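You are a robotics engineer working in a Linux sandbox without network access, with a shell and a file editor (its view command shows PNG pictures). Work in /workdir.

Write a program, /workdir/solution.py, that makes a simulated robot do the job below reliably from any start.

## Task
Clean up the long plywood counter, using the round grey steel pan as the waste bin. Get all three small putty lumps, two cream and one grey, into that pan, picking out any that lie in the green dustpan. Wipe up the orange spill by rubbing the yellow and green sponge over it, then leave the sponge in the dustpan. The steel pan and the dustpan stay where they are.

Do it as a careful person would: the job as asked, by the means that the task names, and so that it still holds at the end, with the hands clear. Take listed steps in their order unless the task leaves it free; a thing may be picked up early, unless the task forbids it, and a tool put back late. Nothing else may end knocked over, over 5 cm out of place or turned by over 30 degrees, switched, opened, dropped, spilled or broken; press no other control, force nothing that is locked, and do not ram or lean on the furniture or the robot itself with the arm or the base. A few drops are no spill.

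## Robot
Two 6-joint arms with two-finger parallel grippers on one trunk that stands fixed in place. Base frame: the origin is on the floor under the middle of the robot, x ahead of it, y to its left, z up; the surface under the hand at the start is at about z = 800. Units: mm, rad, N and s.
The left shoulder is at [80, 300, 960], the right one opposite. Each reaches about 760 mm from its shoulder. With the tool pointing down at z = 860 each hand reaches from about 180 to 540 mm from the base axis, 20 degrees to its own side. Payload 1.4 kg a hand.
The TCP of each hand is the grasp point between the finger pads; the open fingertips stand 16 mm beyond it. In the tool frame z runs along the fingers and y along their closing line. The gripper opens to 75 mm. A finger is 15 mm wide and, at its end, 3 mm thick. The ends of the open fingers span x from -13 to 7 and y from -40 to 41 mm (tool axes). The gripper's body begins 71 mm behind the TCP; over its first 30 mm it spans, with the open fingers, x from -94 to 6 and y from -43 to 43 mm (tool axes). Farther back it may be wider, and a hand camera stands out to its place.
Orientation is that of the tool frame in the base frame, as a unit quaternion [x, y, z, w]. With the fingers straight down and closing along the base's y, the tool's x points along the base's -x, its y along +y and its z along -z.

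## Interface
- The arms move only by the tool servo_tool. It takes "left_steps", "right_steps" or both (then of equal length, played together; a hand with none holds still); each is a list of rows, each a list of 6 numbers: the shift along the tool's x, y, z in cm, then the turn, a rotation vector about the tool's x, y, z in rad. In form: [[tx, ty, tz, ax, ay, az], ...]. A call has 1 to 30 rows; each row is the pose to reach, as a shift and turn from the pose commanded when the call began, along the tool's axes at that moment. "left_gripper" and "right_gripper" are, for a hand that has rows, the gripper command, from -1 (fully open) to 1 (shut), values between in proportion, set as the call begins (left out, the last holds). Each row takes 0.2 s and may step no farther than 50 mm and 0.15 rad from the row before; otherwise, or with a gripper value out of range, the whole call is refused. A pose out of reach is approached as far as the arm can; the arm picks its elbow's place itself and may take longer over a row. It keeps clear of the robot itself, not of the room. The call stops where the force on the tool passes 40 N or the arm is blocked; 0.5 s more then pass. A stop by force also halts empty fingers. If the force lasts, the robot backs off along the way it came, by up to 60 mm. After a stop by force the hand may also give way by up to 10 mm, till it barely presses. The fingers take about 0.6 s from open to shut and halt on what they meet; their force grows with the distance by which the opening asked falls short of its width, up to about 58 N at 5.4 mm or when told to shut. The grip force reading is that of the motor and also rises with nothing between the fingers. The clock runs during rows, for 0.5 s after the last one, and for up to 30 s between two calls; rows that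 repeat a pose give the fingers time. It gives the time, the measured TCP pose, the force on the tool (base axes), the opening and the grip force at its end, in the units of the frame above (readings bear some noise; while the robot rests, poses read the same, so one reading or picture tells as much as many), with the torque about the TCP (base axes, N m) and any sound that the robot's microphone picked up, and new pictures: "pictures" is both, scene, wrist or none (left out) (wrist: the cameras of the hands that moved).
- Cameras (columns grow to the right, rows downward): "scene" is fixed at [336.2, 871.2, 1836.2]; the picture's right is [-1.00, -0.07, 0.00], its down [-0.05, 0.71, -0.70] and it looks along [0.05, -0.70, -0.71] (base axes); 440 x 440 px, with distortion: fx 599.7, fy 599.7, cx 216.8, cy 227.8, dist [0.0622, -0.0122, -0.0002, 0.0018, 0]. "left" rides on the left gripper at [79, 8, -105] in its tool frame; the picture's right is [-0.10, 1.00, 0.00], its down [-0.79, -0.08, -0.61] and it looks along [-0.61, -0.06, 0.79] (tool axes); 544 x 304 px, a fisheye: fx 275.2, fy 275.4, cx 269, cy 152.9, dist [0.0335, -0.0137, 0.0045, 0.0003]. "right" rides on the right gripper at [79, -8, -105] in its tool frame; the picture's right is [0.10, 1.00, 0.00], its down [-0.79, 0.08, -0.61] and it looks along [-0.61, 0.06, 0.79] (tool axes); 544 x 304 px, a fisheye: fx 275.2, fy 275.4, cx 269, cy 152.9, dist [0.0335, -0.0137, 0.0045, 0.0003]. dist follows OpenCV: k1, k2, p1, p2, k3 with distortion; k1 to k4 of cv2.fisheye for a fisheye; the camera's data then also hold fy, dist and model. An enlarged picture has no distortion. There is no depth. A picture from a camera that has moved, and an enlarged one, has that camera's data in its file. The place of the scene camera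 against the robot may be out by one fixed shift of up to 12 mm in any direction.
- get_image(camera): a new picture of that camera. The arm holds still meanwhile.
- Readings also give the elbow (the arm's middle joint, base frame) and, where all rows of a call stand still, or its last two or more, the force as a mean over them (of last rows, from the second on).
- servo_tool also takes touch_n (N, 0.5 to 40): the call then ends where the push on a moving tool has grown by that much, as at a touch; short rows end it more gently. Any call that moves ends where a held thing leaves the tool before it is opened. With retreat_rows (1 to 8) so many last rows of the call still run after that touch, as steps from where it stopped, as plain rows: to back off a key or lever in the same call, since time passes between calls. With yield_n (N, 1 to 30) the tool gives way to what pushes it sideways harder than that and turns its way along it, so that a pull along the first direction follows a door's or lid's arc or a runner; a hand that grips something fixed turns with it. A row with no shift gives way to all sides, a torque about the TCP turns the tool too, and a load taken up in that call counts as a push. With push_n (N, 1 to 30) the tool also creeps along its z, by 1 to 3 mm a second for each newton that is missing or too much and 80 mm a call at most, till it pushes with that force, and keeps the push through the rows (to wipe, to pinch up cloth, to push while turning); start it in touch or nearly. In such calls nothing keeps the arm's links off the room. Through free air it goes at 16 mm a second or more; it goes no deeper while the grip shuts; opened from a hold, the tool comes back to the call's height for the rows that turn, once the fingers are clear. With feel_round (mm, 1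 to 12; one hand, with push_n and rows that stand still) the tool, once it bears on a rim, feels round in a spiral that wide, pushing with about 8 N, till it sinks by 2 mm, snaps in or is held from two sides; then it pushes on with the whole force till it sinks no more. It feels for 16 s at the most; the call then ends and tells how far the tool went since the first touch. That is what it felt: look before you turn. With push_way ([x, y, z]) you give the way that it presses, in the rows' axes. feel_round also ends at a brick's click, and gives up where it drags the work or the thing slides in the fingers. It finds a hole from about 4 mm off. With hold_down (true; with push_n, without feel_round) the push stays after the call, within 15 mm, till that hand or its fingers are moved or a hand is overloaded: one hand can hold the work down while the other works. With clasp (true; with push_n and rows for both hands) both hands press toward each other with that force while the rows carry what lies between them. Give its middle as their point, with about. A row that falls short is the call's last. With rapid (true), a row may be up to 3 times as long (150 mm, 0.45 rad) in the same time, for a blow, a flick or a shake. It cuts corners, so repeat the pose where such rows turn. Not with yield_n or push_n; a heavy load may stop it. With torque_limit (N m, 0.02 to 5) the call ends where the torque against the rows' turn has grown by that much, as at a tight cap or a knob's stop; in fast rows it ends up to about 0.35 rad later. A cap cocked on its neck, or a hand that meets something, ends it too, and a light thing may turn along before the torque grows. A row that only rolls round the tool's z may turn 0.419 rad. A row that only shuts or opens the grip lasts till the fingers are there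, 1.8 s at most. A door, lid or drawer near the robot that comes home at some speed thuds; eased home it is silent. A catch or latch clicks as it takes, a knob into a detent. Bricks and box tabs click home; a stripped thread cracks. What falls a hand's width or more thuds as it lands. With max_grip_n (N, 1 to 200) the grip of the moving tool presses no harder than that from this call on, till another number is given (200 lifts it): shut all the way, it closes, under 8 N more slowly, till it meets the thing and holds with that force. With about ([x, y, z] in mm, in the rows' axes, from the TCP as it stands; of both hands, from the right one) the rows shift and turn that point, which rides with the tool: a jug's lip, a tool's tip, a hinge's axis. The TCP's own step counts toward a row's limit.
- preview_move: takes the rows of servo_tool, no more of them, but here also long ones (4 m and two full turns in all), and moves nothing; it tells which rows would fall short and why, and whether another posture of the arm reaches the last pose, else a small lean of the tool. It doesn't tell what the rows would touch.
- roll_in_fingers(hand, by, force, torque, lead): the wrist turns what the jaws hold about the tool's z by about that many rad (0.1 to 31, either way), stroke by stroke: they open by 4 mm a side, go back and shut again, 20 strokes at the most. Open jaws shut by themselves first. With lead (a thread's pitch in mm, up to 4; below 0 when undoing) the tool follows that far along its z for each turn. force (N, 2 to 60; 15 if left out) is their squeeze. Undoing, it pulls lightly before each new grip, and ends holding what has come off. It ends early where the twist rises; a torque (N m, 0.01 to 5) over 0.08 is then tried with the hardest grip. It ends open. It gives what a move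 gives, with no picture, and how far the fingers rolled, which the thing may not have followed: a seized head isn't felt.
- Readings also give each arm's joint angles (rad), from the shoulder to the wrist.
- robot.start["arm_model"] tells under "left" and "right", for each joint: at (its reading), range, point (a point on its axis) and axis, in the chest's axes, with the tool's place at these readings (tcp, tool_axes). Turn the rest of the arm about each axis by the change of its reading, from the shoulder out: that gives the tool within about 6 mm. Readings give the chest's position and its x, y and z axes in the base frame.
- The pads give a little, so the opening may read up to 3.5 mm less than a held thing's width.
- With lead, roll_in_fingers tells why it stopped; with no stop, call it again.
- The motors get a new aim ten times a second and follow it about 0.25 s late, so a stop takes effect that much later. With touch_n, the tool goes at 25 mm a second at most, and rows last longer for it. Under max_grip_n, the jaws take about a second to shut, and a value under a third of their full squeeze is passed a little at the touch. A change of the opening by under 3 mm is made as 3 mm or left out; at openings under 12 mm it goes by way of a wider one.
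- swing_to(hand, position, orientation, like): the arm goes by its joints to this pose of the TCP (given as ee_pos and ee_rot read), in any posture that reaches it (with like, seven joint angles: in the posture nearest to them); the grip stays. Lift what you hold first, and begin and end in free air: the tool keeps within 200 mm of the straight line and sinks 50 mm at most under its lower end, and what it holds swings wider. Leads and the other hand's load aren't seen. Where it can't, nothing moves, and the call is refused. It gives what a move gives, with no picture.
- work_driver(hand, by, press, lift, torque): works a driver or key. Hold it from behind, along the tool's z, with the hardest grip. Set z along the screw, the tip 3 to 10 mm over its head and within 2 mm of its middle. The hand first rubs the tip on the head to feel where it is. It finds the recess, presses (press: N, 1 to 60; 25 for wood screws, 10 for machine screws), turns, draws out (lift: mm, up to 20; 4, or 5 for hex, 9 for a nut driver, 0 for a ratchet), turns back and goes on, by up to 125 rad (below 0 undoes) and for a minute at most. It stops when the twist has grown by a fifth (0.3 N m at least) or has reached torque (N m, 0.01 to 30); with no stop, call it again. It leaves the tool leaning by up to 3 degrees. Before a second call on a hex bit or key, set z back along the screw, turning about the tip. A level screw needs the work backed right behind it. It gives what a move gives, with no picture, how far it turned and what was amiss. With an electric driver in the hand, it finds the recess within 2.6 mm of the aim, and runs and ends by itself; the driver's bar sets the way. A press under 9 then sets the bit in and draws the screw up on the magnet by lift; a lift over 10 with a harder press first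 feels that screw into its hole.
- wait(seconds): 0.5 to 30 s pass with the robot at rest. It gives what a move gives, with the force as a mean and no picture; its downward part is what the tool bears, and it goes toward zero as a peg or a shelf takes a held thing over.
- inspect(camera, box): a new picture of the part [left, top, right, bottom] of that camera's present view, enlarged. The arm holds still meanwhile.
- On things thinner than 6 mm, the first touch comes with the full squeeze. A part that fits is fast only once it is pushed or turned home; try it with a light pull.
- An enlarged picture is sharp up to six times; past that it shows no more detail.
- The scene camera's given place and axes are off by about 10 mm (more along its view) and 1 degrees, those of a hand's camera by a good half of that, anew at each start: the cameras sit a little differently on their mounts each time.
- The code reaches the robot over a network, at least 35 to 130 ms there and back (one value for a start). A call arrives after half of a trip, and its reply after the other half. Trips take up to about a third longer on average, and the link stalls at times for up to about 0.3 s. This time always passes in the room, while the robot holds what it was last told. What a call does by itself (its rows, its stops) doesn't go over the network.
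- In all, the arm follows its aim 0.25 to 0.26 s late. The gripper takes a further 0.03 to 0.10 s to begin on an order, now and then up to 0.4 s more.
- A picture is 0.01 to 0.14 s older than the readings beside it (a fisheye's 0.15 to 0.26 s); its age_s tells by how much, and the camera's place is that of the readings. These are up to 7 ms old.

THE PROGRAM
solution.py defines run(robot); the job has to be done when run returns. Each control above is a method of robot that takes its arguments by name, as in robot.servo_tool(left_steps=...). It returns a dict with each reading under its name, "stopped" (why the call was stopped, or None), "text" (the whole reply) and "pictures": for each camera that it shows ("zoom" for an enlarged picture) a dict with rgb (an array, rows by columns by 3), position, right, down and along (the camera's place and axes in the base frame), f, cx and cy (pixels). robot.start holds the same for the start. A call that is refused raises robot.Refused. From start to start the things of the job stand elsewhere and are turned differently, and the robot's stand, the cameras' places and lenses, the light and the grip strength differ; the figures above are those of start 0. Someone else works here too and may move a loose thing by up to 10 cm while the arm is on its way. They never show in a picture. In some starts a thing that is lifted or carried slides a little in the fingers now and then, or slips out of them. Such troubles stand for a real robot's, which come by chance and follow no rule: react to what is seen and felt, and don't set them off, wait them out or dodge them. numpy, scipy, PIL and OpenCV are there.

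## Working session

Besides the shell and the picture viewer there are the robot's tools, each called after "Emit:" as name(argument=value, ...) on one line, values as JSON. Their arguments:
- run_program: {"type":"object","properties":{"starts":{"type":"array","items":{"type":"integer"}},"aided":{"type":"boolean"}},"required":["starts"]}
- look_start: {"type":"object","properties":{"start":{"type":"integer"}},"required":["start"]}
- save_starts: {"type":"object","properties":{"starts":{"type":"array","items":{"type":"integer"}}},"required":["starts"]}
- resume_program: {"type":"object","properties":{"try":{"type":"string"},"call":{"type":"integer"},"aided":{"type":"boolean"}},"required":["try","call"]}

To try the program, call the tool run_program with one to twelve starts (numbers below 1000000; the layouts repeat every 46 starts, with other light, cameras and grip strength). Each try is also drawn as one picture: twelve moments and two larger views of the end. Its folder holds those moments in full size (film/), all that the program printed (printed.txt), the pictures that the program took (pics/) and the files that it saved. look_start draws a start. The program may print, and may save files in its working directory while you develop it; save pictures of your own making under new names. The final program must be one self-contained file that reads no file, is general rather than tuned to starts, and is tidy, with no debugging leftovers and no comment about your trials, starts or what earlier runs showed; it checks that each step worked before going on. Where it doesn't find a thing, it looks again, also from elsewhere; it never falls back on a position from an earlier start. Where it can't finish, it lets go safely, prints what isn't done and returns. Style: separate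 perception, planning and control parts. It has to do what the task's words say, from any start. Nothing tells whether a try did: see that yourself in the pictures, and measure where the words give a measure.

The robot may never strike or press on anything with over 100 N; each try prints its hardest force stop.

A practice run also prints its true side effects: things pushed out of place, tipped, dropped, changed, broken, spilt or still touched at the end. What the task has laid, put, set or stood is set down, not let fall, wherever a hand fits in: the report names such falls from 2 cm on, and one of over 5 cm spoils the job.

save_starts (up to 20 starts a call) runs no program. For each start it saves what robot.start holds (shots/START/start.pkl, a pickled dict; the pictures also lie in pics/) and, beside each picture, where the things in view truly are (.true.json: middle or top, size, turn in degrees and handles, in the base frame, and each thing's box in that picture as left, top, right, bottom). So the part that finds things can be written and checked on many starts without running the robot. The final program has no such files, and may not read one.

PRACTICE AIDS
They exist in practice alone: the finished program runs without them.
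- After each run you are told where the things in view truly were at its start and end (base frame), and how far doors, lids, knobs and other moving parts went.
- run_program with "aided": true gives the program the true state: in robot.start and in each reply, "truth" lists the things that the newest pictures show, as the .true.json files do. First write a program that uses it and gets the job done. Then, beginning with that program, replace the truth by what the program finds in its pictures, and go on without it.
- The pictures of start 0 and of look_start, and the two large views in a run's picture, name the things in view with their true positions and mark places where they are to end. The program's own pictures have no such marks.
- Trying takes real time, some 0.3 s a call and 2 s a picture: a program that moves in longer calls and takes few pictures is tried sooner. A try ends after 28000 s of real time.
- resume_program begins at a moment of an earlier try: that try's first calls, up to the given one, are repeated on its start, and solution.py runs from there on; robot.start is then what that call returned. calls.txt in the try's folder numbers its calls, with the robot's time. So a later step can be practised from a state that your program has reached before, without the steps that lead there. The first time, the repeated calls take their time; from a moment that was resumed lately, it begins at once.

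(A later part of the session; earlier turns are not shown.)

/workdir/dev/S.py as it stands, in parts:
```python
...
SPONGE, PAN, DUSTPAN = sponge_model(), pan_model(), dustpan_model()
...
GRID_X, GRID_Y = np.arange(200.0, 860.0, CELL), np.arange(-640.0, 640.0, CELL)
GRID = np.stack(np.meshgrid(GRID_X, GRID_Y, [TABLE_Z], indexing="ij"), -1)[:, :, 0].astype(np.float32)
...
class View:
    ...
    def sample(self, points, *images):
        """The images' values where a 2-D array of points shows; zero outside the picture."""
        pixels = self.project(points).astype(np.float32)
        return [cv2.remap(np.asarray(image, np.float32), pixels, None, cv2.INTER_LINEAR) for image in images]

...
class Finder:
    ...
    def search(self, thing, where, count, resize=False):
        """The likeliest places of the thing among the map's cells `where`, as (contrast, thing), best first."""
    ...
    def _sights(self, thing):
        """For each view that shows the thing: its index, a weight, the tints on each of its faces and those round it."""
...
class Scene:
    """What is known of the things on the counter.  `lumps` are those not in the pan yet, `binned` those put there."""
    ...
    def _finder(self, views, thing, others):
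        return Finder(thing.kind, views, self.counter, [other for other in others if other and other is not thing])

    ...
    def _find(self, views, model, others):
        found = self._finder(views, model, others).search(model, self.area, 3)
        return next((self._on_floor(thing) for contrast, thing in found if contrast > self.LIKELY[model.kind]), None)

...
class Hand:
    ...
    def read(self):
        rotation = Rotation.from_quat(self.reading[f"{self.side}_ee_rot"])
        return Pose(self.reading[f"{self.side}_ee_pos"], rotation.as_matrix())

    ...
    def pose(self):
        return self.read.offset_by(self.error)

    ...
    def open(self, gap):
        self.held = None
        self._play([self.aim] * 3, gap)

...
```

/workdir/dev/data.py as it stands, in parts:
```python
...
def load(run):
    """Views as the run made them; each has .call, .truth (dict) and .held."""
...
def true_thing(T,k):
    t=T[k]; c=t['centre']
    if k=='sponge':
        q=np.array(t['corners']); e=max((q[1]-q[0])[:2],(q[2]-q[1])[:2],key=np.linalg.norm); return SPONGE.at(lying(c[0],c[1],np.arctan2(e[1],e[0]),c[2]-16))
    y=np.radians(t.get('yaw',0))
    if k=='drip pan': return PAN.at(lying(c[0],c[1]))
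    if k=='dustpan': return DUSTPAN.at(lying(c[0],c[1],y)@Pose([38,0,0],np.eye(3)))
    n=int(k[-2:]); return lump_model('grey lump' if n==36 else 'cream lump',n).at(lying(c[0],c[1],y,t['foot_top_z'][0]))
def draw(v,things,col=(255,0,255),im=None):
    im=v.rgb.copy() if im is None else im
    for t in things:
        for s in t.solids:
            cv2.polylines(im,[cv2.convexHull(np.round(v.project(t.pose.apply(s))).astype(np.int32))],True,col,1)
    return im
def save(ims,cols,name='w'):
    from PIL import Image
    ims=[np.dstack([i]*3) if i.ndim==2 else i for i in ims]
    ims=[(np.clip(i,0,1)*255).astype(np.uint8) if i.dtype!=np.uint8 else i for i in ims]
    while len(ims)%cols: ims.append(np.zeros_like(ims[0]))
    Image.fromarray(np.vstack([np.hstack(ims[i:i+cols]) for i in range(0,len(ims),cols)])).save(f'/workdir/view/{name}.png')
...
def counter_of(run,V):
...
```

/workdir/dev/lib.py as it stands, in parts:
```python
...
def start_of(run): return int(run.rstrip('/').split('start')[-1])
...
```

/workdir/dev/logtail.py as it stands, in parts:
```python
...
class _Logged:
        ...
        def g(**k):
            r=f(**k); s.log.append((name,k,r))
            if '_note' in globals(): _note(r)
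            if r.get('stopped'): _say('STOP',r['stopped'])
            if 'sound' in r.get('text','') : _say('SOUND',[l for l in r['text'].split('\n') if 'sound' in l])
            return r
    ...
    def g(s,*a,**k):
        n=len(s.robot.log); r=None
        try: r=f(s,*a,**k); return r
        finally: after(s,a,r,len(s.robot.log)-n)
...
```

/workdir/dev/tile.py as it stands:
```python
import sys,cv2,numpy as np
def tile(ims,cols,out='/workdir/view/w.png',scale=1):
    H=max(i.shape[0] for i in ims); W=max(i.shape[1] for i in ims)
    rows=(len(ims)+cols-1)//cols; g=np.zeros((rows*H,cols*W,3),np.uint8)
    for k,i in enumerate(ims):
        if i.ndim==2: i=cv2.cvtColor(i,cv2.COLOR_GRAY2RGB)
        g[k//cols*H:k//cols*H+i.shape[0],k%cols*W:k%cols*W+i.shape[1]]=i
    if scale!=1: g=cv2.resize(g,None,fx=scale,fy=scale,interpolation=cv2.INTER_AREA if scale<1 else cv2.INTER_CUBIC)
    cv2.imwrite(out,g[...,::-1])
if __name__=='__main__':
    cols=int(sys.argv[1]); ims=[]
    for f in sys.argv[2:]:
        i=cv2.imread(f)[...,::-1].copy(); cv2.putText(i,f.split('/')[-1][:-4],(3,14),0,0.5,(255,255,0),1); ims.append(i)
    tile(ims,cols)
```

```bash
cd /workdir && cat src/f_job.py dev/logtail.py dev/data.py dev/lib.py
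```

```text
# =====================================================================================
# The job
# =====================================================================================

# Where the left hand looks from, as (x, y, z, yaw, pitch); the right hand's places are their mirror images.
VIEWPOINTS = [(270, 330, 1000, 0, -4), (460, 360, 990, 0, 14), (460, 260, 990, -65, 5),
              (460, 120, 990, -15, 18), (390, 150, 1000, 55, 0), (270, 130, 1000, 0, -4)]
REST = (270, 380, 1000, 0, 0)
GRIP_FORCE = {"sponge": 16.0, "cream lump": 22.0, "grey lump": 22.0}


def station(side, x, y, z, yaw, pitch):
    return Pose([x, y * SIDES[side], z], attitude(np.radians(yaw) * SIDES[side], np.radians(pitch)))


class Job:
    def __init__(self, robot):
        self.robot = robot
        self.hands = {side: Hand(robot, side) for side in SIDES}
        self.counter, self.scene = None, Scene()
        self.located = []

    # ---- moving and looking

    def planner(self, hand, moving=None):
        return Planner(hand.side, hand.error, self.scene, moving)

    def go(self, hand, goal, gap=None, moving=None):
        """Travel to the goal, over whatever is in the way."""
        hand.retake_aim()
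        body = np.vstack([hand_points(max(hand.gap, gap or 0))] + ([hand.held.points] if hand.held else []))
        hand.follow(self.planner(hand, moving).route(hand.aimed_pose, goal, body), gap=gap)
        self.check_hold(hand)

    def rest(self, hand):
        self.go(hand, station(hand.side, *REST))

    def look(self, hand):
        view = hand.view(hand.picture())
        if self.counter:
            self.counter.locate(view)
            hand.error = view.error.copy()
        return view

    def tour(self, hand):
        views = []
        for viewpoint in VIEWPOINTS:
            self.go(hand, station(hand.side, *viewpoint), gap=LOOKING_GAP)
            views.append(self.look(hand))
        self.rest(hand)
        return views

    def first_survey(self):
        views = []
        for hand in self.hands.values():
            hand.follow([hand.pose.shifted(UP * 100)])
            picture = hand.picture()
            pictures = [self.robot.start["pictures"][hand.side], picture]
            hand.mount = calibrate_mount(hand.lens, hand.given_mount, pictures) or hand.mount
            views.append(hand.view(picture))
        for hand in self.hands.values():
            views += self.tour(hand)
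        self.counter = Counter(views)
        for view in views:
            self.hands[view.side].error = view.error.copy()
        self.scene.update(views, self.counter)

    def survey(self):
        self.scene.update([view for hand in self.hands.values() for view in self.tour(hand)], self.counter)

    # ---- taking and letting go

    def check_hold(self, hand):
        if hand.held and hand.gap < 0.3 * hand.held.size[1]:
            kind, hand.held = hand.held.kind, None
            raise Trouble(f"the {kind} is not in the fingers")

    def refind(self, hand, thing):
        """Look at the thing again and note where it is now; tells whether it has moved."""
        seen = self.scene.find_again(thing, [self.look(hand)])
        if seen is None:
            raise Trouble(f"the {thing.kind} is not where it was")
        moved = np.linalg.norm(seen.pose.p - thing.pose.p) > 10 or abs(np.sin(seen.yaw - thing.yaw)) > 0.35
        thing.pose = seen.pose
        return moved

    def pick(self, hand, thing, plan):
        for _ in range(4):
            _, grasp = plan(self.planner(hand, thing))
            if grasp is None:
                raise Trouble(f"there is no way to take the {thing.kind}")
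            self.go(hand, grasp.pose.shifted(UP * HOVER), gap=grasp.opening)
            if self.refind(hand, thing):
                continue
            above = (thing.pose @ grasp.held.pose.inverse()).shifted(UP * (thing.size[2] + 7 - TIP_HEIGHT[thing.kind]))
            hand.settle(above, 2.0)
            if not self.refind(hand, thing):
                break
        else:
            raise Trouble(f"the {thing.kind} does not stay in one place")
        goal = thing.pose @ grasp.held.pose.inverse()
        if hand.lower(goal, 17.0) > 0.6 * thing.size[2]:
            raise Trouble(f"the fingers did not get down beside the {thing.kind}")
        hand.squeeze(GRIP_FORCE[thing.kind])
        hand.held = thing.at(hand.pose.inverse() @ thing.pose)
        self.scene.take(thing)
        hand.follow([goal.shifted(UP * 40)], step=15)
        self.check_hold(hand)

    def put(self, hand, container, plan):
        """Set the held thing down in the container; gives the thing as it was let go."""
        for looks in range(4):
            planner = self.planner(hand)
            _, release = plan(planner)
            if release is None:
                raise Trouble(f"there is no way into the {container.kind}")
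            if looks and not moved:
                break
            self.go(hand, planner.lookout(release))
            moved = self.refind(hand, container)
        else:
            raise Trouble(f"the {container.kind} does not stay in one place")
        self.go(hand, release.raised(1.15))
        for share in (0.9, 0.5):
            hand.settle(release.raised(share), 2.5, 3)
        hand.lower(release.pose, 12.0)
        self.check_hold(hand)
        placed = hand.held.at(hand.pose @ hand.held.pose)
        hand.open(release.opening)
        hand.follow([release.raised(0.3).shifted(UP * 8), release.raised(1.3)], step=15)
        return placed

    # ---- the steps

    def bin_lump(self, lump):
        side = min(SIDES, key=lambda side: np.linalg.norm(lump.pose.p - arm_base(side)))
        hand = self.hands[side]
        for other in self.hands.values():
            if other is not hand:
                self.rest(other)
        self.pick(hand, lump, lambda planner: planner.lump_grasp(lump))
        self.scene.binned.append(self.put(hand, self.scene.pan, lambda planner: planner.pan_release(hand.held, hand.gap)))

    def rub(self, hand, depth):
        _, lanes = self.planner(hand).strokes(hand.held)
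        if lanes is None:
            raise Trouble("there is no way to the spill")
        self.go(hand, lanes[0][0].shifted(UP * 30))
        self.look(hand)
        for start, end in lanes:
            start, end = (pose.shifted(-UP * depth) for pose in (start, end))
            hand.follow([start], step=12)
            for _ in range(2):
                hand.follow([end, start, end, start], step=25)
                self.check_hold(hand)
        hand.follow([lanes[-1][0].shifted(UP * 40)], step=15)

    def do(self):
        self.first_survey()
        for lump in sorted(self.scene.lumps, key=lambda lump: lump.size[0]):
            self.bin_lump(lump)
        left, hand = self.hands["left"], self.hands["right"]
        self.rest(left)
        self.rest(hand)
        self.survey()
        sponge = self.scene.sponge
        self.pick(hand, sponge, lambda planner: planner.sponge_grasp(sponge, True))
        self.rub(hand, 11)
        self.go(hand, Pose([400, -250, 930], hand.pose.R))
        for viewpoint in VIEWPOINTS[2], VIEWPOINTS[5]:
            self.go(left, station("left", *viewpoint))
            self.look(left)
        self.rest(left)
        self.put(hand, self.scene.dustpan, lambda planner: planner.dustpan_release(hand.held))
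        for viewpoint in VIEWPOINTS[1], VIEWPOINTS[0]:
            self.go(hand, station("right", *viewpoint), gap=LOOKING_GAP)
            self.look(hand)
        self.rest(hand)


def run(robot):
    try:
        Job(robot).do()
    except Trouble as trouble:
        print("Not done:", trouble)

import pickle as _pickle, sys as _sys
np.set_printoptions(precision=1,suppress=True,linewidth=200)
_TXT=[]; _VIEWS=[]
def _say(*a): _TXT.append(' '.join(map(str,a)))
class _Logged:
    def __init__(s,r):
        s.r=r; s.start=r.start; s.Refused=r.Refused; s.log=[('start',{},r.start)]
        if '_note' in globals(): _note(r.start)
    def __getattr__(s,name):
        f=getattr(s.r,name)
        def g(**k):
            r=f(**k); s.log.append((name,k,r))
            if '_note' in globals(): _note(r)
            if r.get('stopped'): _say('STOP',r['stopped'])
            if 'sound' in r.get('text','') : _say('SOUND',[l for l in r['text'].split('\n') if 'sound' in l])
            return r
        return g
def _wrap(cls,name,after):
    f=getattr(cls,name)
    def g(s,*a,**k):
        n=len(s.robot.log); r=None
        try: r=f(s,*a,**k); return r
        finally: after(s,a,r,len(s.robot.log)-n)
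    setattr(cls,name,g)
def _st(h): return f"#{len(h.robot.log)-1} t{h.reading['t']:.0f} {h.side[0]} {h.pose.p} lag {h.aim.p-h.read.p} q3 {h.reading[h.side+'_joint angles'][3]:.2f} gap {h.gap}"
_wrap(Hand,'settle',lambda h,a,r,n:_say('  settle',n,_st(h),'miss',h.pose.error_to(a[0])[:3]))
_wrap(Hand,'lower',lambda h,a,r,n:_say('  lower',n,_st(h),'miss',h.pose.error_to(a[0])[:3]))
_wrap(Hand,'follow',lambda h,a,r,n:_say('follow',_st(h),'miss',h.pose.error_to(a[0][-1])[:3]))
_wrap(Hand,'squeeze',lambda h,a,r,n:_say('SQUEEZE',_st(h),h.reading[h.side+'_gripper_force']))
_wrap(Hand,'open',lambda h,a,r,n:_say('OPEN',_st(h)))
_wrap(Hand,'view',lambda h,a,r,n:_VIEWS.append((len(h.robot.log)-1,r,h.gap,h.held and (h.held.kind,h.held.points))))
_wrap(Job,'look',lambda j,a,r,n:r and j.counter and _say(f'  look #{len(j.robot.log)-1} {r.match:.2f}',r.error[:3],np.degrees(r.error[3:])))
_view0=View.__init__
def _slim(): return [dict(call=n,side=v.side,read=(v.read.p,v.read.R),mount=(v.mount.p,v.mount.R),error=v.error,gap=g,held=held) for n,v,g,held in _VIEWS if v]
_run=run
def run(robot):
    r=_Logged(robot)
    try: _run(r)
    except Exception as e:
        import traceback; _say(traceback.format_exc()); print('CRASH',repr(e))
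    finally:
        _pickle.dump(r.log,open('log.pkl','wb')); _pickle.dump(_slim(),open('views.pkl','wb')); open('trace.txt','w').write('\n'.join(_TXT)+'\n')
from lib import *
def _key(t): return t['name']+(str(min((36,50,70),key=lambda n:abs(n-max(t['size'])))) if t['name']=='putty lump' else '')
def load(run):
    """Views as the run made them; each has .call, .truth (dict) and .held."""
    L=pickle.load(open(run+'/log.pkl','rb')); W=pickle.load(open(run+'/views.pkl','rb'))
    T={}
    try:
        for t in truth_list(start_of(run)): T[_key(t)]=t
    except Exception: pass
    for n,k,r in L[::-1]:
        for t in r.get('truth',[]): T[_key(t)]=t
    at=[]
    for n,k,r in L:
        for t in r.get('truth',[]): T[_key(t)]=t
        at.append(dict(T))
    V=[]
    for w in W:
        p=L[w['call']][2]['pictures'][w['side']]
        v=View(w['side'],p['rgb'],Lens(p),Pose(*w['mount']),Pose(*w['read']),w['error'],w['gap'],[w['held'][1]] if w['held'] else [])
        v.call,v.truth,v.held,v.gap=w['call'],at[w['call']],w['held'],w['gap']; V.append(v)
    return V
def truth_list(s):
    import json
    out=[]
    for f in glob.glob(f'/workdir/shots/{s}/pics/*.true.json'):
        d=json.load(open(f)); out+= d if isinstance(d,list) else d.get('things',[])
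    return out
def true_thing(T,k):
    t=T[k]; c=t['centre']
    if k=='sponge':
        q=np.array(t['corners']); e=max((q[1]-q[0])[:2],(q[2]-q[1])[:2],key=np.linalg.norm); return SPONGE.at(lying(c[0],c[1],np.arctan2(e[1],e[0]),c[2]-16))
    y=np.radians(t.get('yaw',0))
    if k=='drip pan': return PAN.at(lying(c[0],c[1]))
    if k=='dustpan': return DUSTPAN.at(lying(c[0],c[1],y)@Pose([38,0,0],np.eye(3)))
    n=int(k[-2:]); return lump_model('grey lump' if n==36 else 'cream lump',n).at(lying(c[0],c[1],y,t['foot_top_z'][0]))
def draw(v,things,col=(255,0,255),im=None):
    im=v.rgb.copy() if im is None else im
    for t in things:
        for s in t.solids:
            cv2.polylines(im,[cv2.convexHull(np.round(v.project(t.pose.apply(s))).astype(np.int32))],True,col,1)
    return im
def save(ims,cols,name='w'):
    from PIL import Image
    ims=[np.dstack([i]*3) if i.ndim==2 else i for i in ims]
    ims=[(np.clip(i,0,1)*255).astype(np.uint8) if i.dtype!=np.uint8 else i for i in ims]
    while len(ims)%cols: ims.append(np.zeros_like(ims[0]))
    Image.fromarray(np.vstack([np.hstack(ims[i:i+cols]) for i in range(0,len(ims),cols)])).save(f'/workdir/view/{name}.png')
KEYS=['dustpan','drip pan','sponge','putty lump70','putty lump50','putty lump36']
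def counter_of(run,V):
    import os,copy
    f=run+'/counter.pkl'
    if not os.path.exists(f):
        E=[v.error.copy() for v in V[:14]]; C=Counter(V[:14])
        for v,e in zip(V,E): v.error=e
        pickle.dump(C.__dict__,open(f,'wb'))
    C=Counter.__new__(Counter); C.__dict__=pickle.load(open(f,'rb')); return C
import sys,pickle,glob,time,re; sys.path.insert(0,'/workdir/dev')
import numpy as np
np.set_printoptions(precision=1,suppress=True,linewidth=220)
src=''.join(open(f).read() for f in sorted(glob.glob('/workdir/src/*.py')))
open('/workdir/dev/S.py','w').write(src)
from S import *
from tile import tile
from truth import truth
def start_of(run): return int(run.rstrip('/').split('start')[-1])
def raw_views(run,upto=99):
    L=pickle.load(open(run+'/log.pkl','rb')); d=L[0][2]; V=[]
    for h in SIDES:
        p=d['pictures'][h]; lens=Lens(p); given=Pose(d[h+'_ee_pos'],Rotation.from_quat(d[h+'_ee_rot']).as_matrix()).inverse()@camera_pose(p)
        pics=[]
        for n,k,r in L:
            if h+'_finger_gap' in r: gap=r[h+'_finger_gap']
            if h in r.get('pictures',{}): pics.append((r['pictures'][h],gap))
        pics=pics[:upto]
        m=calibrate_mount(lens,given,[p for p,g in pics[:2]])
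        if m is None: print('MOUNT FAIL',run,h); m=given
        for p,g in pics:
            v=View(h,p['rgb'],lens,m,camera_pose(p)@given.inverse(),np.zeros(6),g); v.pic=p; V.append(v)
    return V
SURVEYS=sorted(glob.glob('/workdir/runs/00[78]_start*'),key=start_of)
```

```bash
cd /workdir/dev && cat t_scene.py par.sh t_hover.py tile.py odd.py moves.py; cat /tmp/R; ls ../runs; df -h /workdir | tail -1
```

```text
from data import *
import S
LOG={}; s0=Finder.search
def s1(s,t,*a):
    r=s0(s,t,*a); LOG[t.kind]=r; return r
Finder.search=s1
def show(t,T):
    d=t.pose.p-T.pose.p; dy=np.degrees((t.yaw-T.yaw+np.pi/2)%np.pi-np.pi/2)
    return f"({d[0]:.0f},{d[1]:.0f},{0 if t.kind=='pan' else dy:.0f})"
def report(sc,V,kinds):
    T={k:true_thing(V[-1].truth,k) for k in KEYS}; off=T['dustpan'].pose.p-[500,-270,800]; line=''
    for kind,R in LOG.items():
        if kind[0] not in kinds: continue
        line+=f' |{kind[0]}'; n=0
        for c,r in R:
            t=min([t for t in T.values() if t.kind==kind],key=lambda t:np.linalg.norm(t.pose.p-r.pose.p))
            ok=np.linalg.norm(t.pose.p-r.pose.p)<25
            n+=not ok
            if ok or n==1: line+=f' {c:.2f}'+(show(r,t) if ok else f'[{r.pose.p[0]-off[0]:.0f},{r.pose.p[1]-off[1]:.0f}]'*int(c>.25 and kind[0] in 'cg'))
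    return line.replace('0.','.')+f' {len(sc.spill)}'
if __name__=='__main__':
  for run in sys.argv[1:]:
    V=load(run); sc=Scene(counter_of(run,V)); sc.update(V[:14]); line=report(sc,V[:14],'cg'); u=sc.unseen()
    i=next(i for i,v in enumerate(V) if v.held and v.held[0]=='sponge')-2
    sc.binned=sc.lumps; sc.update(V[i-12:i]); print(f'{start_of(run):3d}',line,u,'||',report(sc,V[i-12:i],'pcg'),len(sc.lumps),flush=True)
#!/bin/bash
# par.sh script runs...
s=$1; shift; n=$(( ($#+1)/2 )); python3 -c "import lib"
python3 $s "${@:1:$n}" > /tmp/a.txt 2>&1 & sleep 1; python3 $s "${@:$((n+1))}" > /tmp/b.txt 2>&1; wait; cat /tmp/a.txt /tmp/b.txt
from data import *
import S,os
rng=np.random.default_rng(0); R={}
only=os.environ.get('ONLY'); variants=eval(os.environ.get('VAR','[None]'))
for run in sys.argv[1:]:
    V=load(run); C=counter_of(run,V)
    for v in V[14:]:
        T={k:true_thing(v.truth,k) for k in KEYS}
        if v.held:
            if v.held[0]=='sponge' and v.hand.p[1]>-150: continue
            k='dustpan' if v.held[0]=='sponge' else 'drip pan'
        elif v.hand.p[2]<900: k=min(KEYS[2:],key=lambda k:np.linalg.norm(T[k].pose.p-v.hand.p))
        else: continue
        if only and only not in k: continue
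        sc=Scene(); sc.counter=C; sc.pan,sc.dustpan,sc.sponge=T['drip pan'],T['dustpan'],None if v.held and v.held[0]=='sponge' else T['sponge']
        sc.lumps=[T[q] for q in KEYS[3:] if not in_pan(sc.pan,T[q].pose.p) and T[q].pose.p[2]<810]; sc.free=C.holds(MAP,10)
        t=T[k]; true=t.pose; ty=t.yaw; t.pose=lying(*(true.p[:2]+rng.normal(0,4,2)),ty+rng.normal(0,.3 if 'lump' in k else .03),true.p[2])
        for var in variants:
            if var: S.GA,S.GB,S.GK,S.GW=var
            r=sc.find_again(t,[v]); c=sc.log[0][0]-.1
            alt=max([c for c,q in sc.log[1:] if np.linalg.norm(q.pose.p-true.p)>25]+[0])
            if r is None: print('LOST',run,v.call,k,round(c,2)); continue
            d=(r.pose.p-true.p)@v.hand.R if 'lump' in k else r.pose.p-true.p
            R.setdefault((k,var),[]).append([d[0],d[1],np.degrees((r.yaw-ty+np.pi/2)%np.pi-np.pi/2)*(k!='drip pan'),c*100,alt*100,start_of(run)])
for k,a in R.items():
    a=np.array(a); print(k,len(a),'mean',a[:,:3].mean(0),'sd',a[:,:3].std(0),'max',abs(a[:,:3]).max(0),a[abs(a[:,:3]).argmax(0),5].astype(int),'contrast min/med',a[:,3].min().round(),np.median(a[:,3]).round(),'alt',a[:,4].max().round())
import sys,cv2,numpy as np
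def tile(ims,cols,out='/workdir/view/w.png',scale=1):
    H=max(i.shape[0] for i in ims); W=max(i.shape[1] for i in ims)
    rows=(len(ims)+cols-1)//cols; g=np.zeros((rows*H,cols*W,3),np.uint8)
    for k,i in enumerate(ims):
        if i.ndim==2: i=cv2.cvtColor(i,cv2.COLOR_GRAY2RGB)
        g[k//cols*H:k//cols*H+i.shape[0],k%cols*W:k%cols*W+i.shape[1]]=i
    if scale!=1: g=cv2.resize(g,None,fx=scale,fy=scale,interpolation=cv2.INTER_AREA if scale<1 else cv2.INTER_CUBIC)
    cv2.imwrite(out,g[...,::-1])
if __name__=='__main__':
    cols=int(sys.argv[1]); ims=[]
    for f in sys.argv[2:]:
        i=cv2.imread(f)[...,::-1].copy(); cv2.putText(i,f.split('/')[-1][:-4],(3,14),0,0.5,(255,255,0),1); ims.append(i)
    tile(ims,cols)
import pickle,sys,numpy as np
# things that moved while no hand was near them
for run in sys.argv[1:]:
    try: L=pickle.load(open(run+'/log.pkl','rb'))
    except Exception: continue
    last={}; near={}
    for i,(n,k,r) in enumerate(L):
        H=[np.array(r[h+'_ee_pos']) for h in('left','right') if h+'_ee_pos' in r]
        for key,c in last.items():
            for h in H: near[key]=min(near.get(key,1e9),np.linalg.norm(h-c))
        for t in r.get('truth',[]):
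            key=t['name']+(str(min((36,50,70),key=lambda n:abs(n-max(t['size'])))) if t['name']=='putty lump' else '')
            c=np.array(t['centre'])
            if key in last and np.linalg.norm(c-last[key])>4 and near.get(key,1e9)>45 and c[2]<835 and not (abs(c[2]-last[key][2])>2): print(run,i,key,last[key],c,round(near[key]))
            last[key]=c; near[key]=min([np.linalg.norm(h-c) for h in H]+[1e9])
import pickle,sys
for run in sys.argv[1:]:
    L=pickle.load(open(run+'/log.pkl','rb')); last={}; print(run)
    for i,(n,k,r) in enumerate(L):
        for t in r.get('truth',[]):
            key=t['name']+(str(min((36,50,70),key=lambda n:abs(n-max(t['size'])))) if t['name']=='putty lump' else '')
            if key in last and max(abs(a-b) for a,b in zip(last[key],t['centre']))>1.5: print(' ',i,key,t['centre'],t.get('yaw'),t.get('tilt'),t.get('foot_top_z'))
            last[key]=t['centre']
../runs/013_start0 ../runs/013_start12 ../runs/013_start3 ../runs/013_start28 ../runs/013_start34 ../runs/013_start32 ../runs/014_start1 ../runs/014_start15 ../runs/014_start19 ../runs/014_start2 ../runs/014_start22 ../runs/014_start39 ../runs/014_start7 ../runs/014_start9
004_start0
005_start0
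006_start0
007_start0
007_start7
008_start1
008_start12
008_start13
008_start14
008_start15
008_start18
008_start20
008_start28
008_start29
008_start34
008_start43
008_start5
009_start0
010_start0
010_start43
011_start0
011_start34
011_start43
011_start5
012_start0
013_start0
013_start12
013_start15
013_start19
013_start28
013_start3
013_start32
013_start34
014_start1
014_start15
014_start19
014_start2
014_start22
014_start39
014_start7
014_start9
/dev/vda        252G  3.7G   78G   5% /
```

View /workdir/start0/pics/000_scene.png

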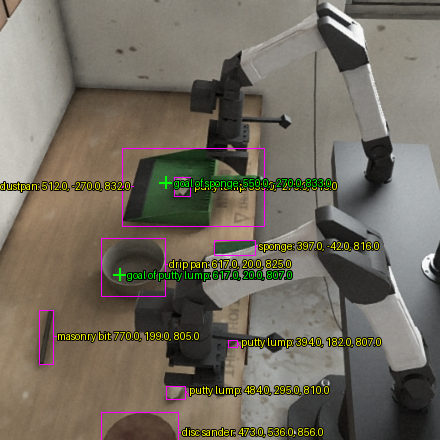

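```bash
cd /workdir/dev && cat > t_pan.py <<'E'
from data import *
run=sys.argv[1]
V=load(run); C=counter_of(run,V); sc=Scene(C)
i=next(i for i,v in enumerate(V) if v.held and v.held[0]=='sponge')-2
for W in (V[:14],V[i-12:i]):
    sc.dustpan=sc._find(W,DUSTPAN,[])
    F=sc._finder(W,PAN,[sc.dustpan]); R=F.search(PAN,sc.area,3)
    print([(round(c,2),t.pose.p[:2].round(),[ (j,round(w,2)) for j,w,_,_ in F._sights(t)]) for c,t in R], true_thing(W[-1].truth,'drip pan').pose.p)
save([draw(v,[t for c,t in R]) for v in W],3)
E
python3 t_pan.py ../runs/014_start9
```

```text
[(np.float64(1.1), array([ 808., -240.]), [(0, np.float64(0.03)), (1, np.float64(0.11)), (2, np.float64(0.02)), (3, np.float64(0.03)), (5, np.float64(0.05)), (9, np.float64(0.12)), (10, np.float64(0.2)), (11, np.float64(0.12)), (12, np.float64(0.12))]), (np.float64(0.91), array([552.,  49.]), [(0, np.float64(0.33)), (1, np.float64(0.17)), (2, np.float64(0.17)), (3, np.float64(0.26)), (4, np.float64(0.02)), (5, np.float64(0.83)), (6, np.float64(0.89)), (7, np.float64(0.06)), (8, np.float64(0.1)), (9, np.float64(0.13)), (10, np.float64(0.05)), (11, np.float64(0.52)), (12, np.float64(0.68)), (13, np.float64(0.24))])] [558.  48. 800.]
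[(np.float64(0.92), array([ 808., -180.]), [(0, np.float64(0.03)), (1, np.float64(0.03)), (3, np.float64(0.07)), (7, np.float64(0.11)), (8, np.float64(0.22)), (9, np.float64(0.14)), (10, np.float64(0.15))]), (np.float64(0.82), array([552.,  49.]), [(0, np.float64(0.17)), (1, np.float64(0.25)), (3, np.float64(0.84)), (4, np.float64(0.87)), (6, np.float64(0.1)), (7, np.float64(0.13)), (8, np.float64(0.23)), (9, np.float64(0.54)), (10, np.float64(0.78)), (11, np.float64(0.26))])] [558.  48. 800.]
```

View /workdir/view/w.png

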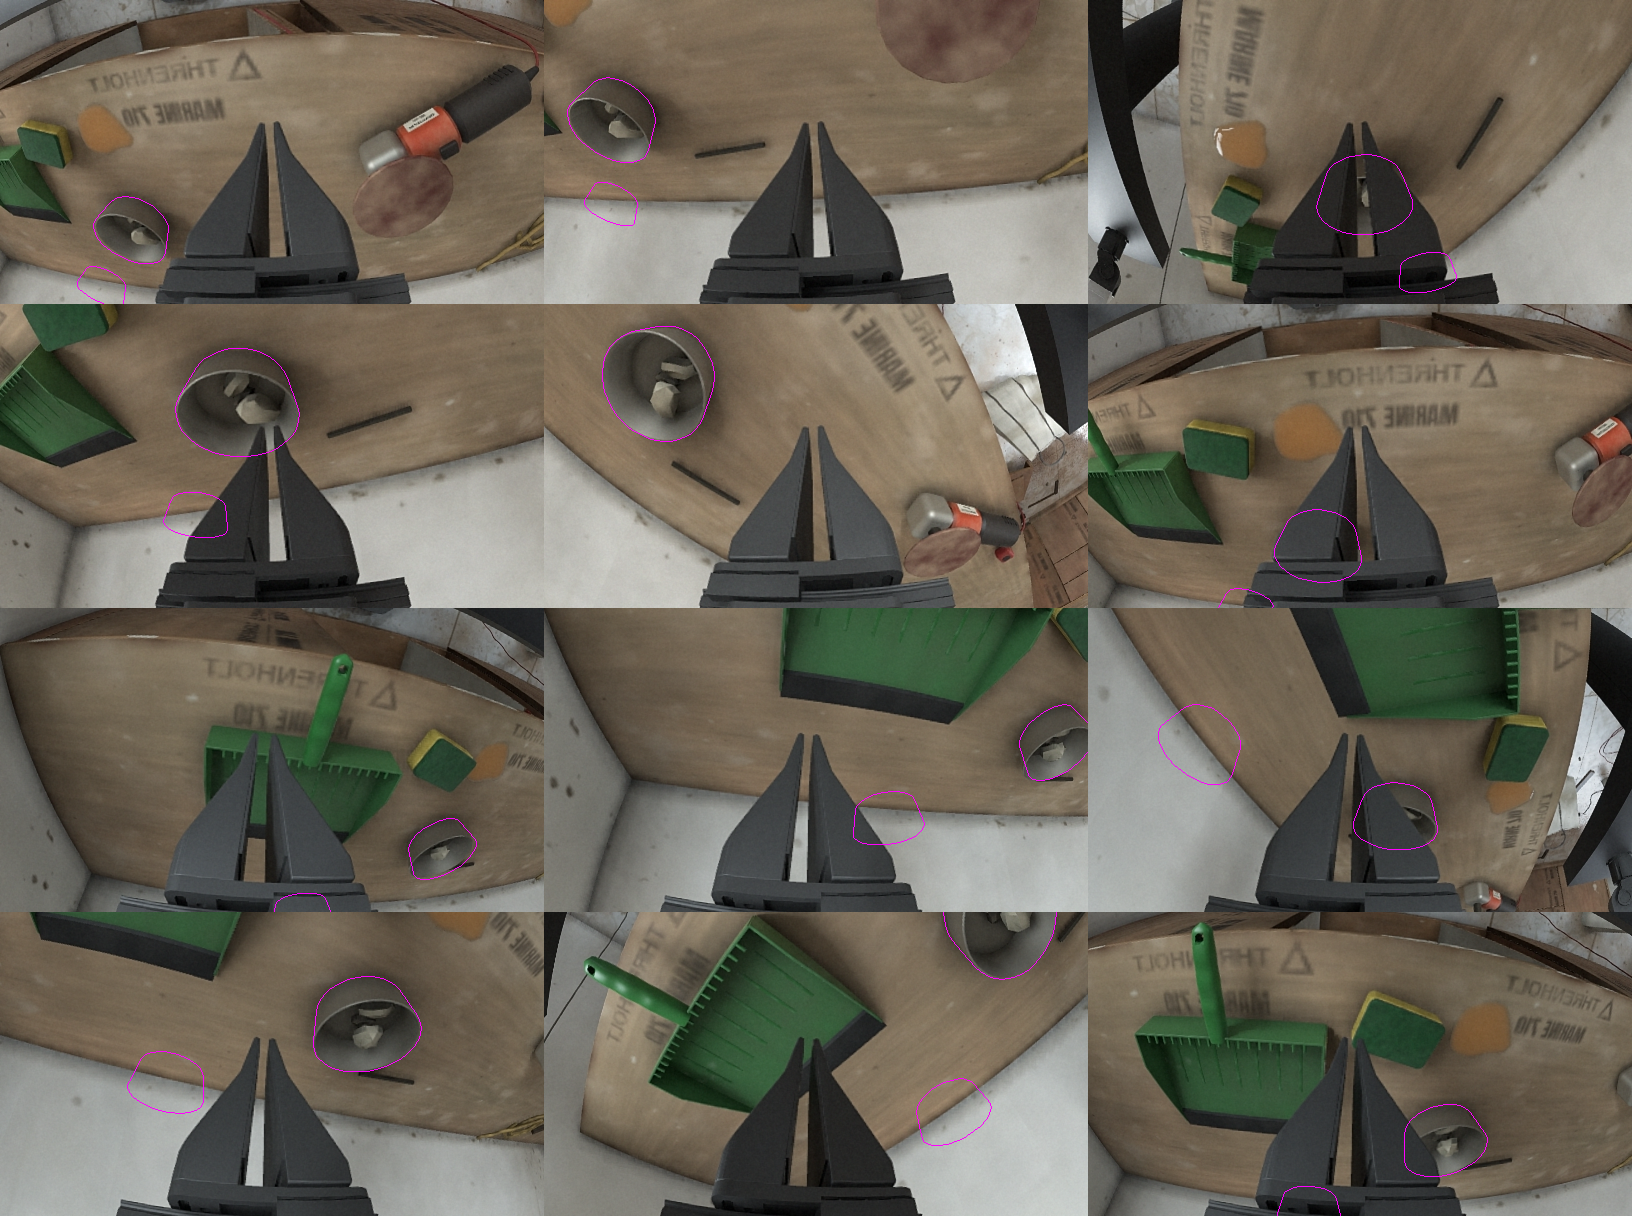

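```bash
cd /workdir/dev && cat > t_edge.py <<'E'
from data import *
for run in open('/tmp/R').read().split():
    V=load(run)[:14]
    wood,seen=np.sum([v.sample(GRID,v.wood,v.open) for v in V],axis=0)
    off=true_thing(V[-1].truth,'dustpan').pose.p-[500,-270,800]
    sx=wood.sum(1)/(seen.sum(1)+1); 
    rows=(GRID_X>380)&(GRID_X<780)
    sy=wood[rows].sum(0)/(seen[rows].sum(0)+1)
    def ext(s,g,t):
        ok=ndimage.binary_opening(s>t,np.ones(9)); return g[ok].min(),g[ok].max()
    print(start_of(run),off[:2].round(),ext(sx,GRID_X,.55),ext(sy,GRID_Y,.55),ext(sy,GRID_Y,.35),sx[-30::4].round(2))
E
python3 t_edge.py
```

```text
0 [50.  0.] (np.float64(356.0), np.float64(858.0)) (np.float64(-640.0), np.float64(546.0)) (np.float64(-640.0), np.float64(638.0)) [1. 1. 1. 1. 1. 1. 1. 1.]
12 [50.  0.] (np.float64(356.0), np.float64(858.0)) (np.float64(-640.0), np.float64(546.0)) (np.float64(-640.0), np.float64(638.0)) [1. 1. 1. 1. 1. 1. 1. 1.]
3 [  0. -50.] (np.float64(308.0), np.float64(858.0)) (np.float64(-640.0), np.float64(638.0)) (np.float64(-640.0), np.float64(638.0)) [0.9 0.9 0.9 0.9 0.9 0.9 0.9 0.9]
28 [-49.   0.] (np.float64(260.0), np.float64(846.0)) (np.float64(-640.0), np.float64(638.0)) (np.float64(-640.0), np.float64(638.0)) [1.  1.  1.  1.  1.  1.  0.6 0. ]
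34 [50. 50.] (np.float64(356.0), np.float64(858.0)) (np.float64(-640.0), np.float64(566.0)) (np.float64(-640.0), np.float64(638.0)) [0.9 0.9 0.9 0.9 0.9 0.9 1.  1. ]
32 [50.  0.] (np.float64(356.0), np.float64(858.0)) (np.float64(-640.0), np.float64(522.0)) (np.float64(-640.0), np.float64(638.0)) [0.9 0.9 0.9 0.9 0.9 0.9 1.  1. ]
1 [0. 0.] (np.float64(310.0), np.float64(858.0)) (np.float64(-640.0), np.float64(638.0)) (np.float64(-640.0), np.float64(638.0)) [1. 1. 1. 1. 1. 1. 1. 1.]
15 [  0. -50.] (np.float64(306.0), np.float64(858.0)) (np.float64(-640.0), np.float64(638.0)) (np.float64(-640.0), np.float64(638.0)) [1.  1.  1.  1.  0.9 0.9 0.9 0.9]
19 [-50.  50.] (np.float64(260.0), np.float64(842.0)) (np.float64(-640.0), np.float64(638.0)) (np.float64(-640.0), np.float64(638.0)) [1.  1.  1.  1.  1.  0.9 0.1 0. ]
2 [0. 0.] (np.float64(310.0), np.float64(858.0)) (np.float64(-640.0), np.float64(638.0)) (np.float64(-640.0), np.float64(638.0)) [1. 1. 1. 1. 1. 1. 1. 1.]
22 [ 50. -50.] (np.float64(356.0), np.float64(858.0)) (np.float64(-640.0), np.float64(638.0)) (np.float64(-640.0), np.float64(638.0)) [1. 1. 1. 1. 1. 1. 1. 1.]
39 [50.  0.] (np.float64(356.0), np.float64(858.0)) (np.float64(-640.0), np.float64(522.0)) (np.float64(-640.0), np.float64(638.0)) [1. 1. 1. 1. 1. 1. 1. 1.]
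7 [  0. -50.] (np.float64(308.0), np.float64(858.0)) (np.float64(-640.0), np.float64(638.0)) (np.float64(-640.0), np.float64(638.0)) [1. 1. 1. 1. 1. 1. 1. 1.]
9 [-51.   1.] (np.float64(256.0), np.float64(832.0)) (np.float64(-640.0), np.float64(638.0)) (np.float64(-640.0), np.float64(638.0)) [0.9 0.9 0.8 0.8 0.6 0.2 0.  0. ]
```

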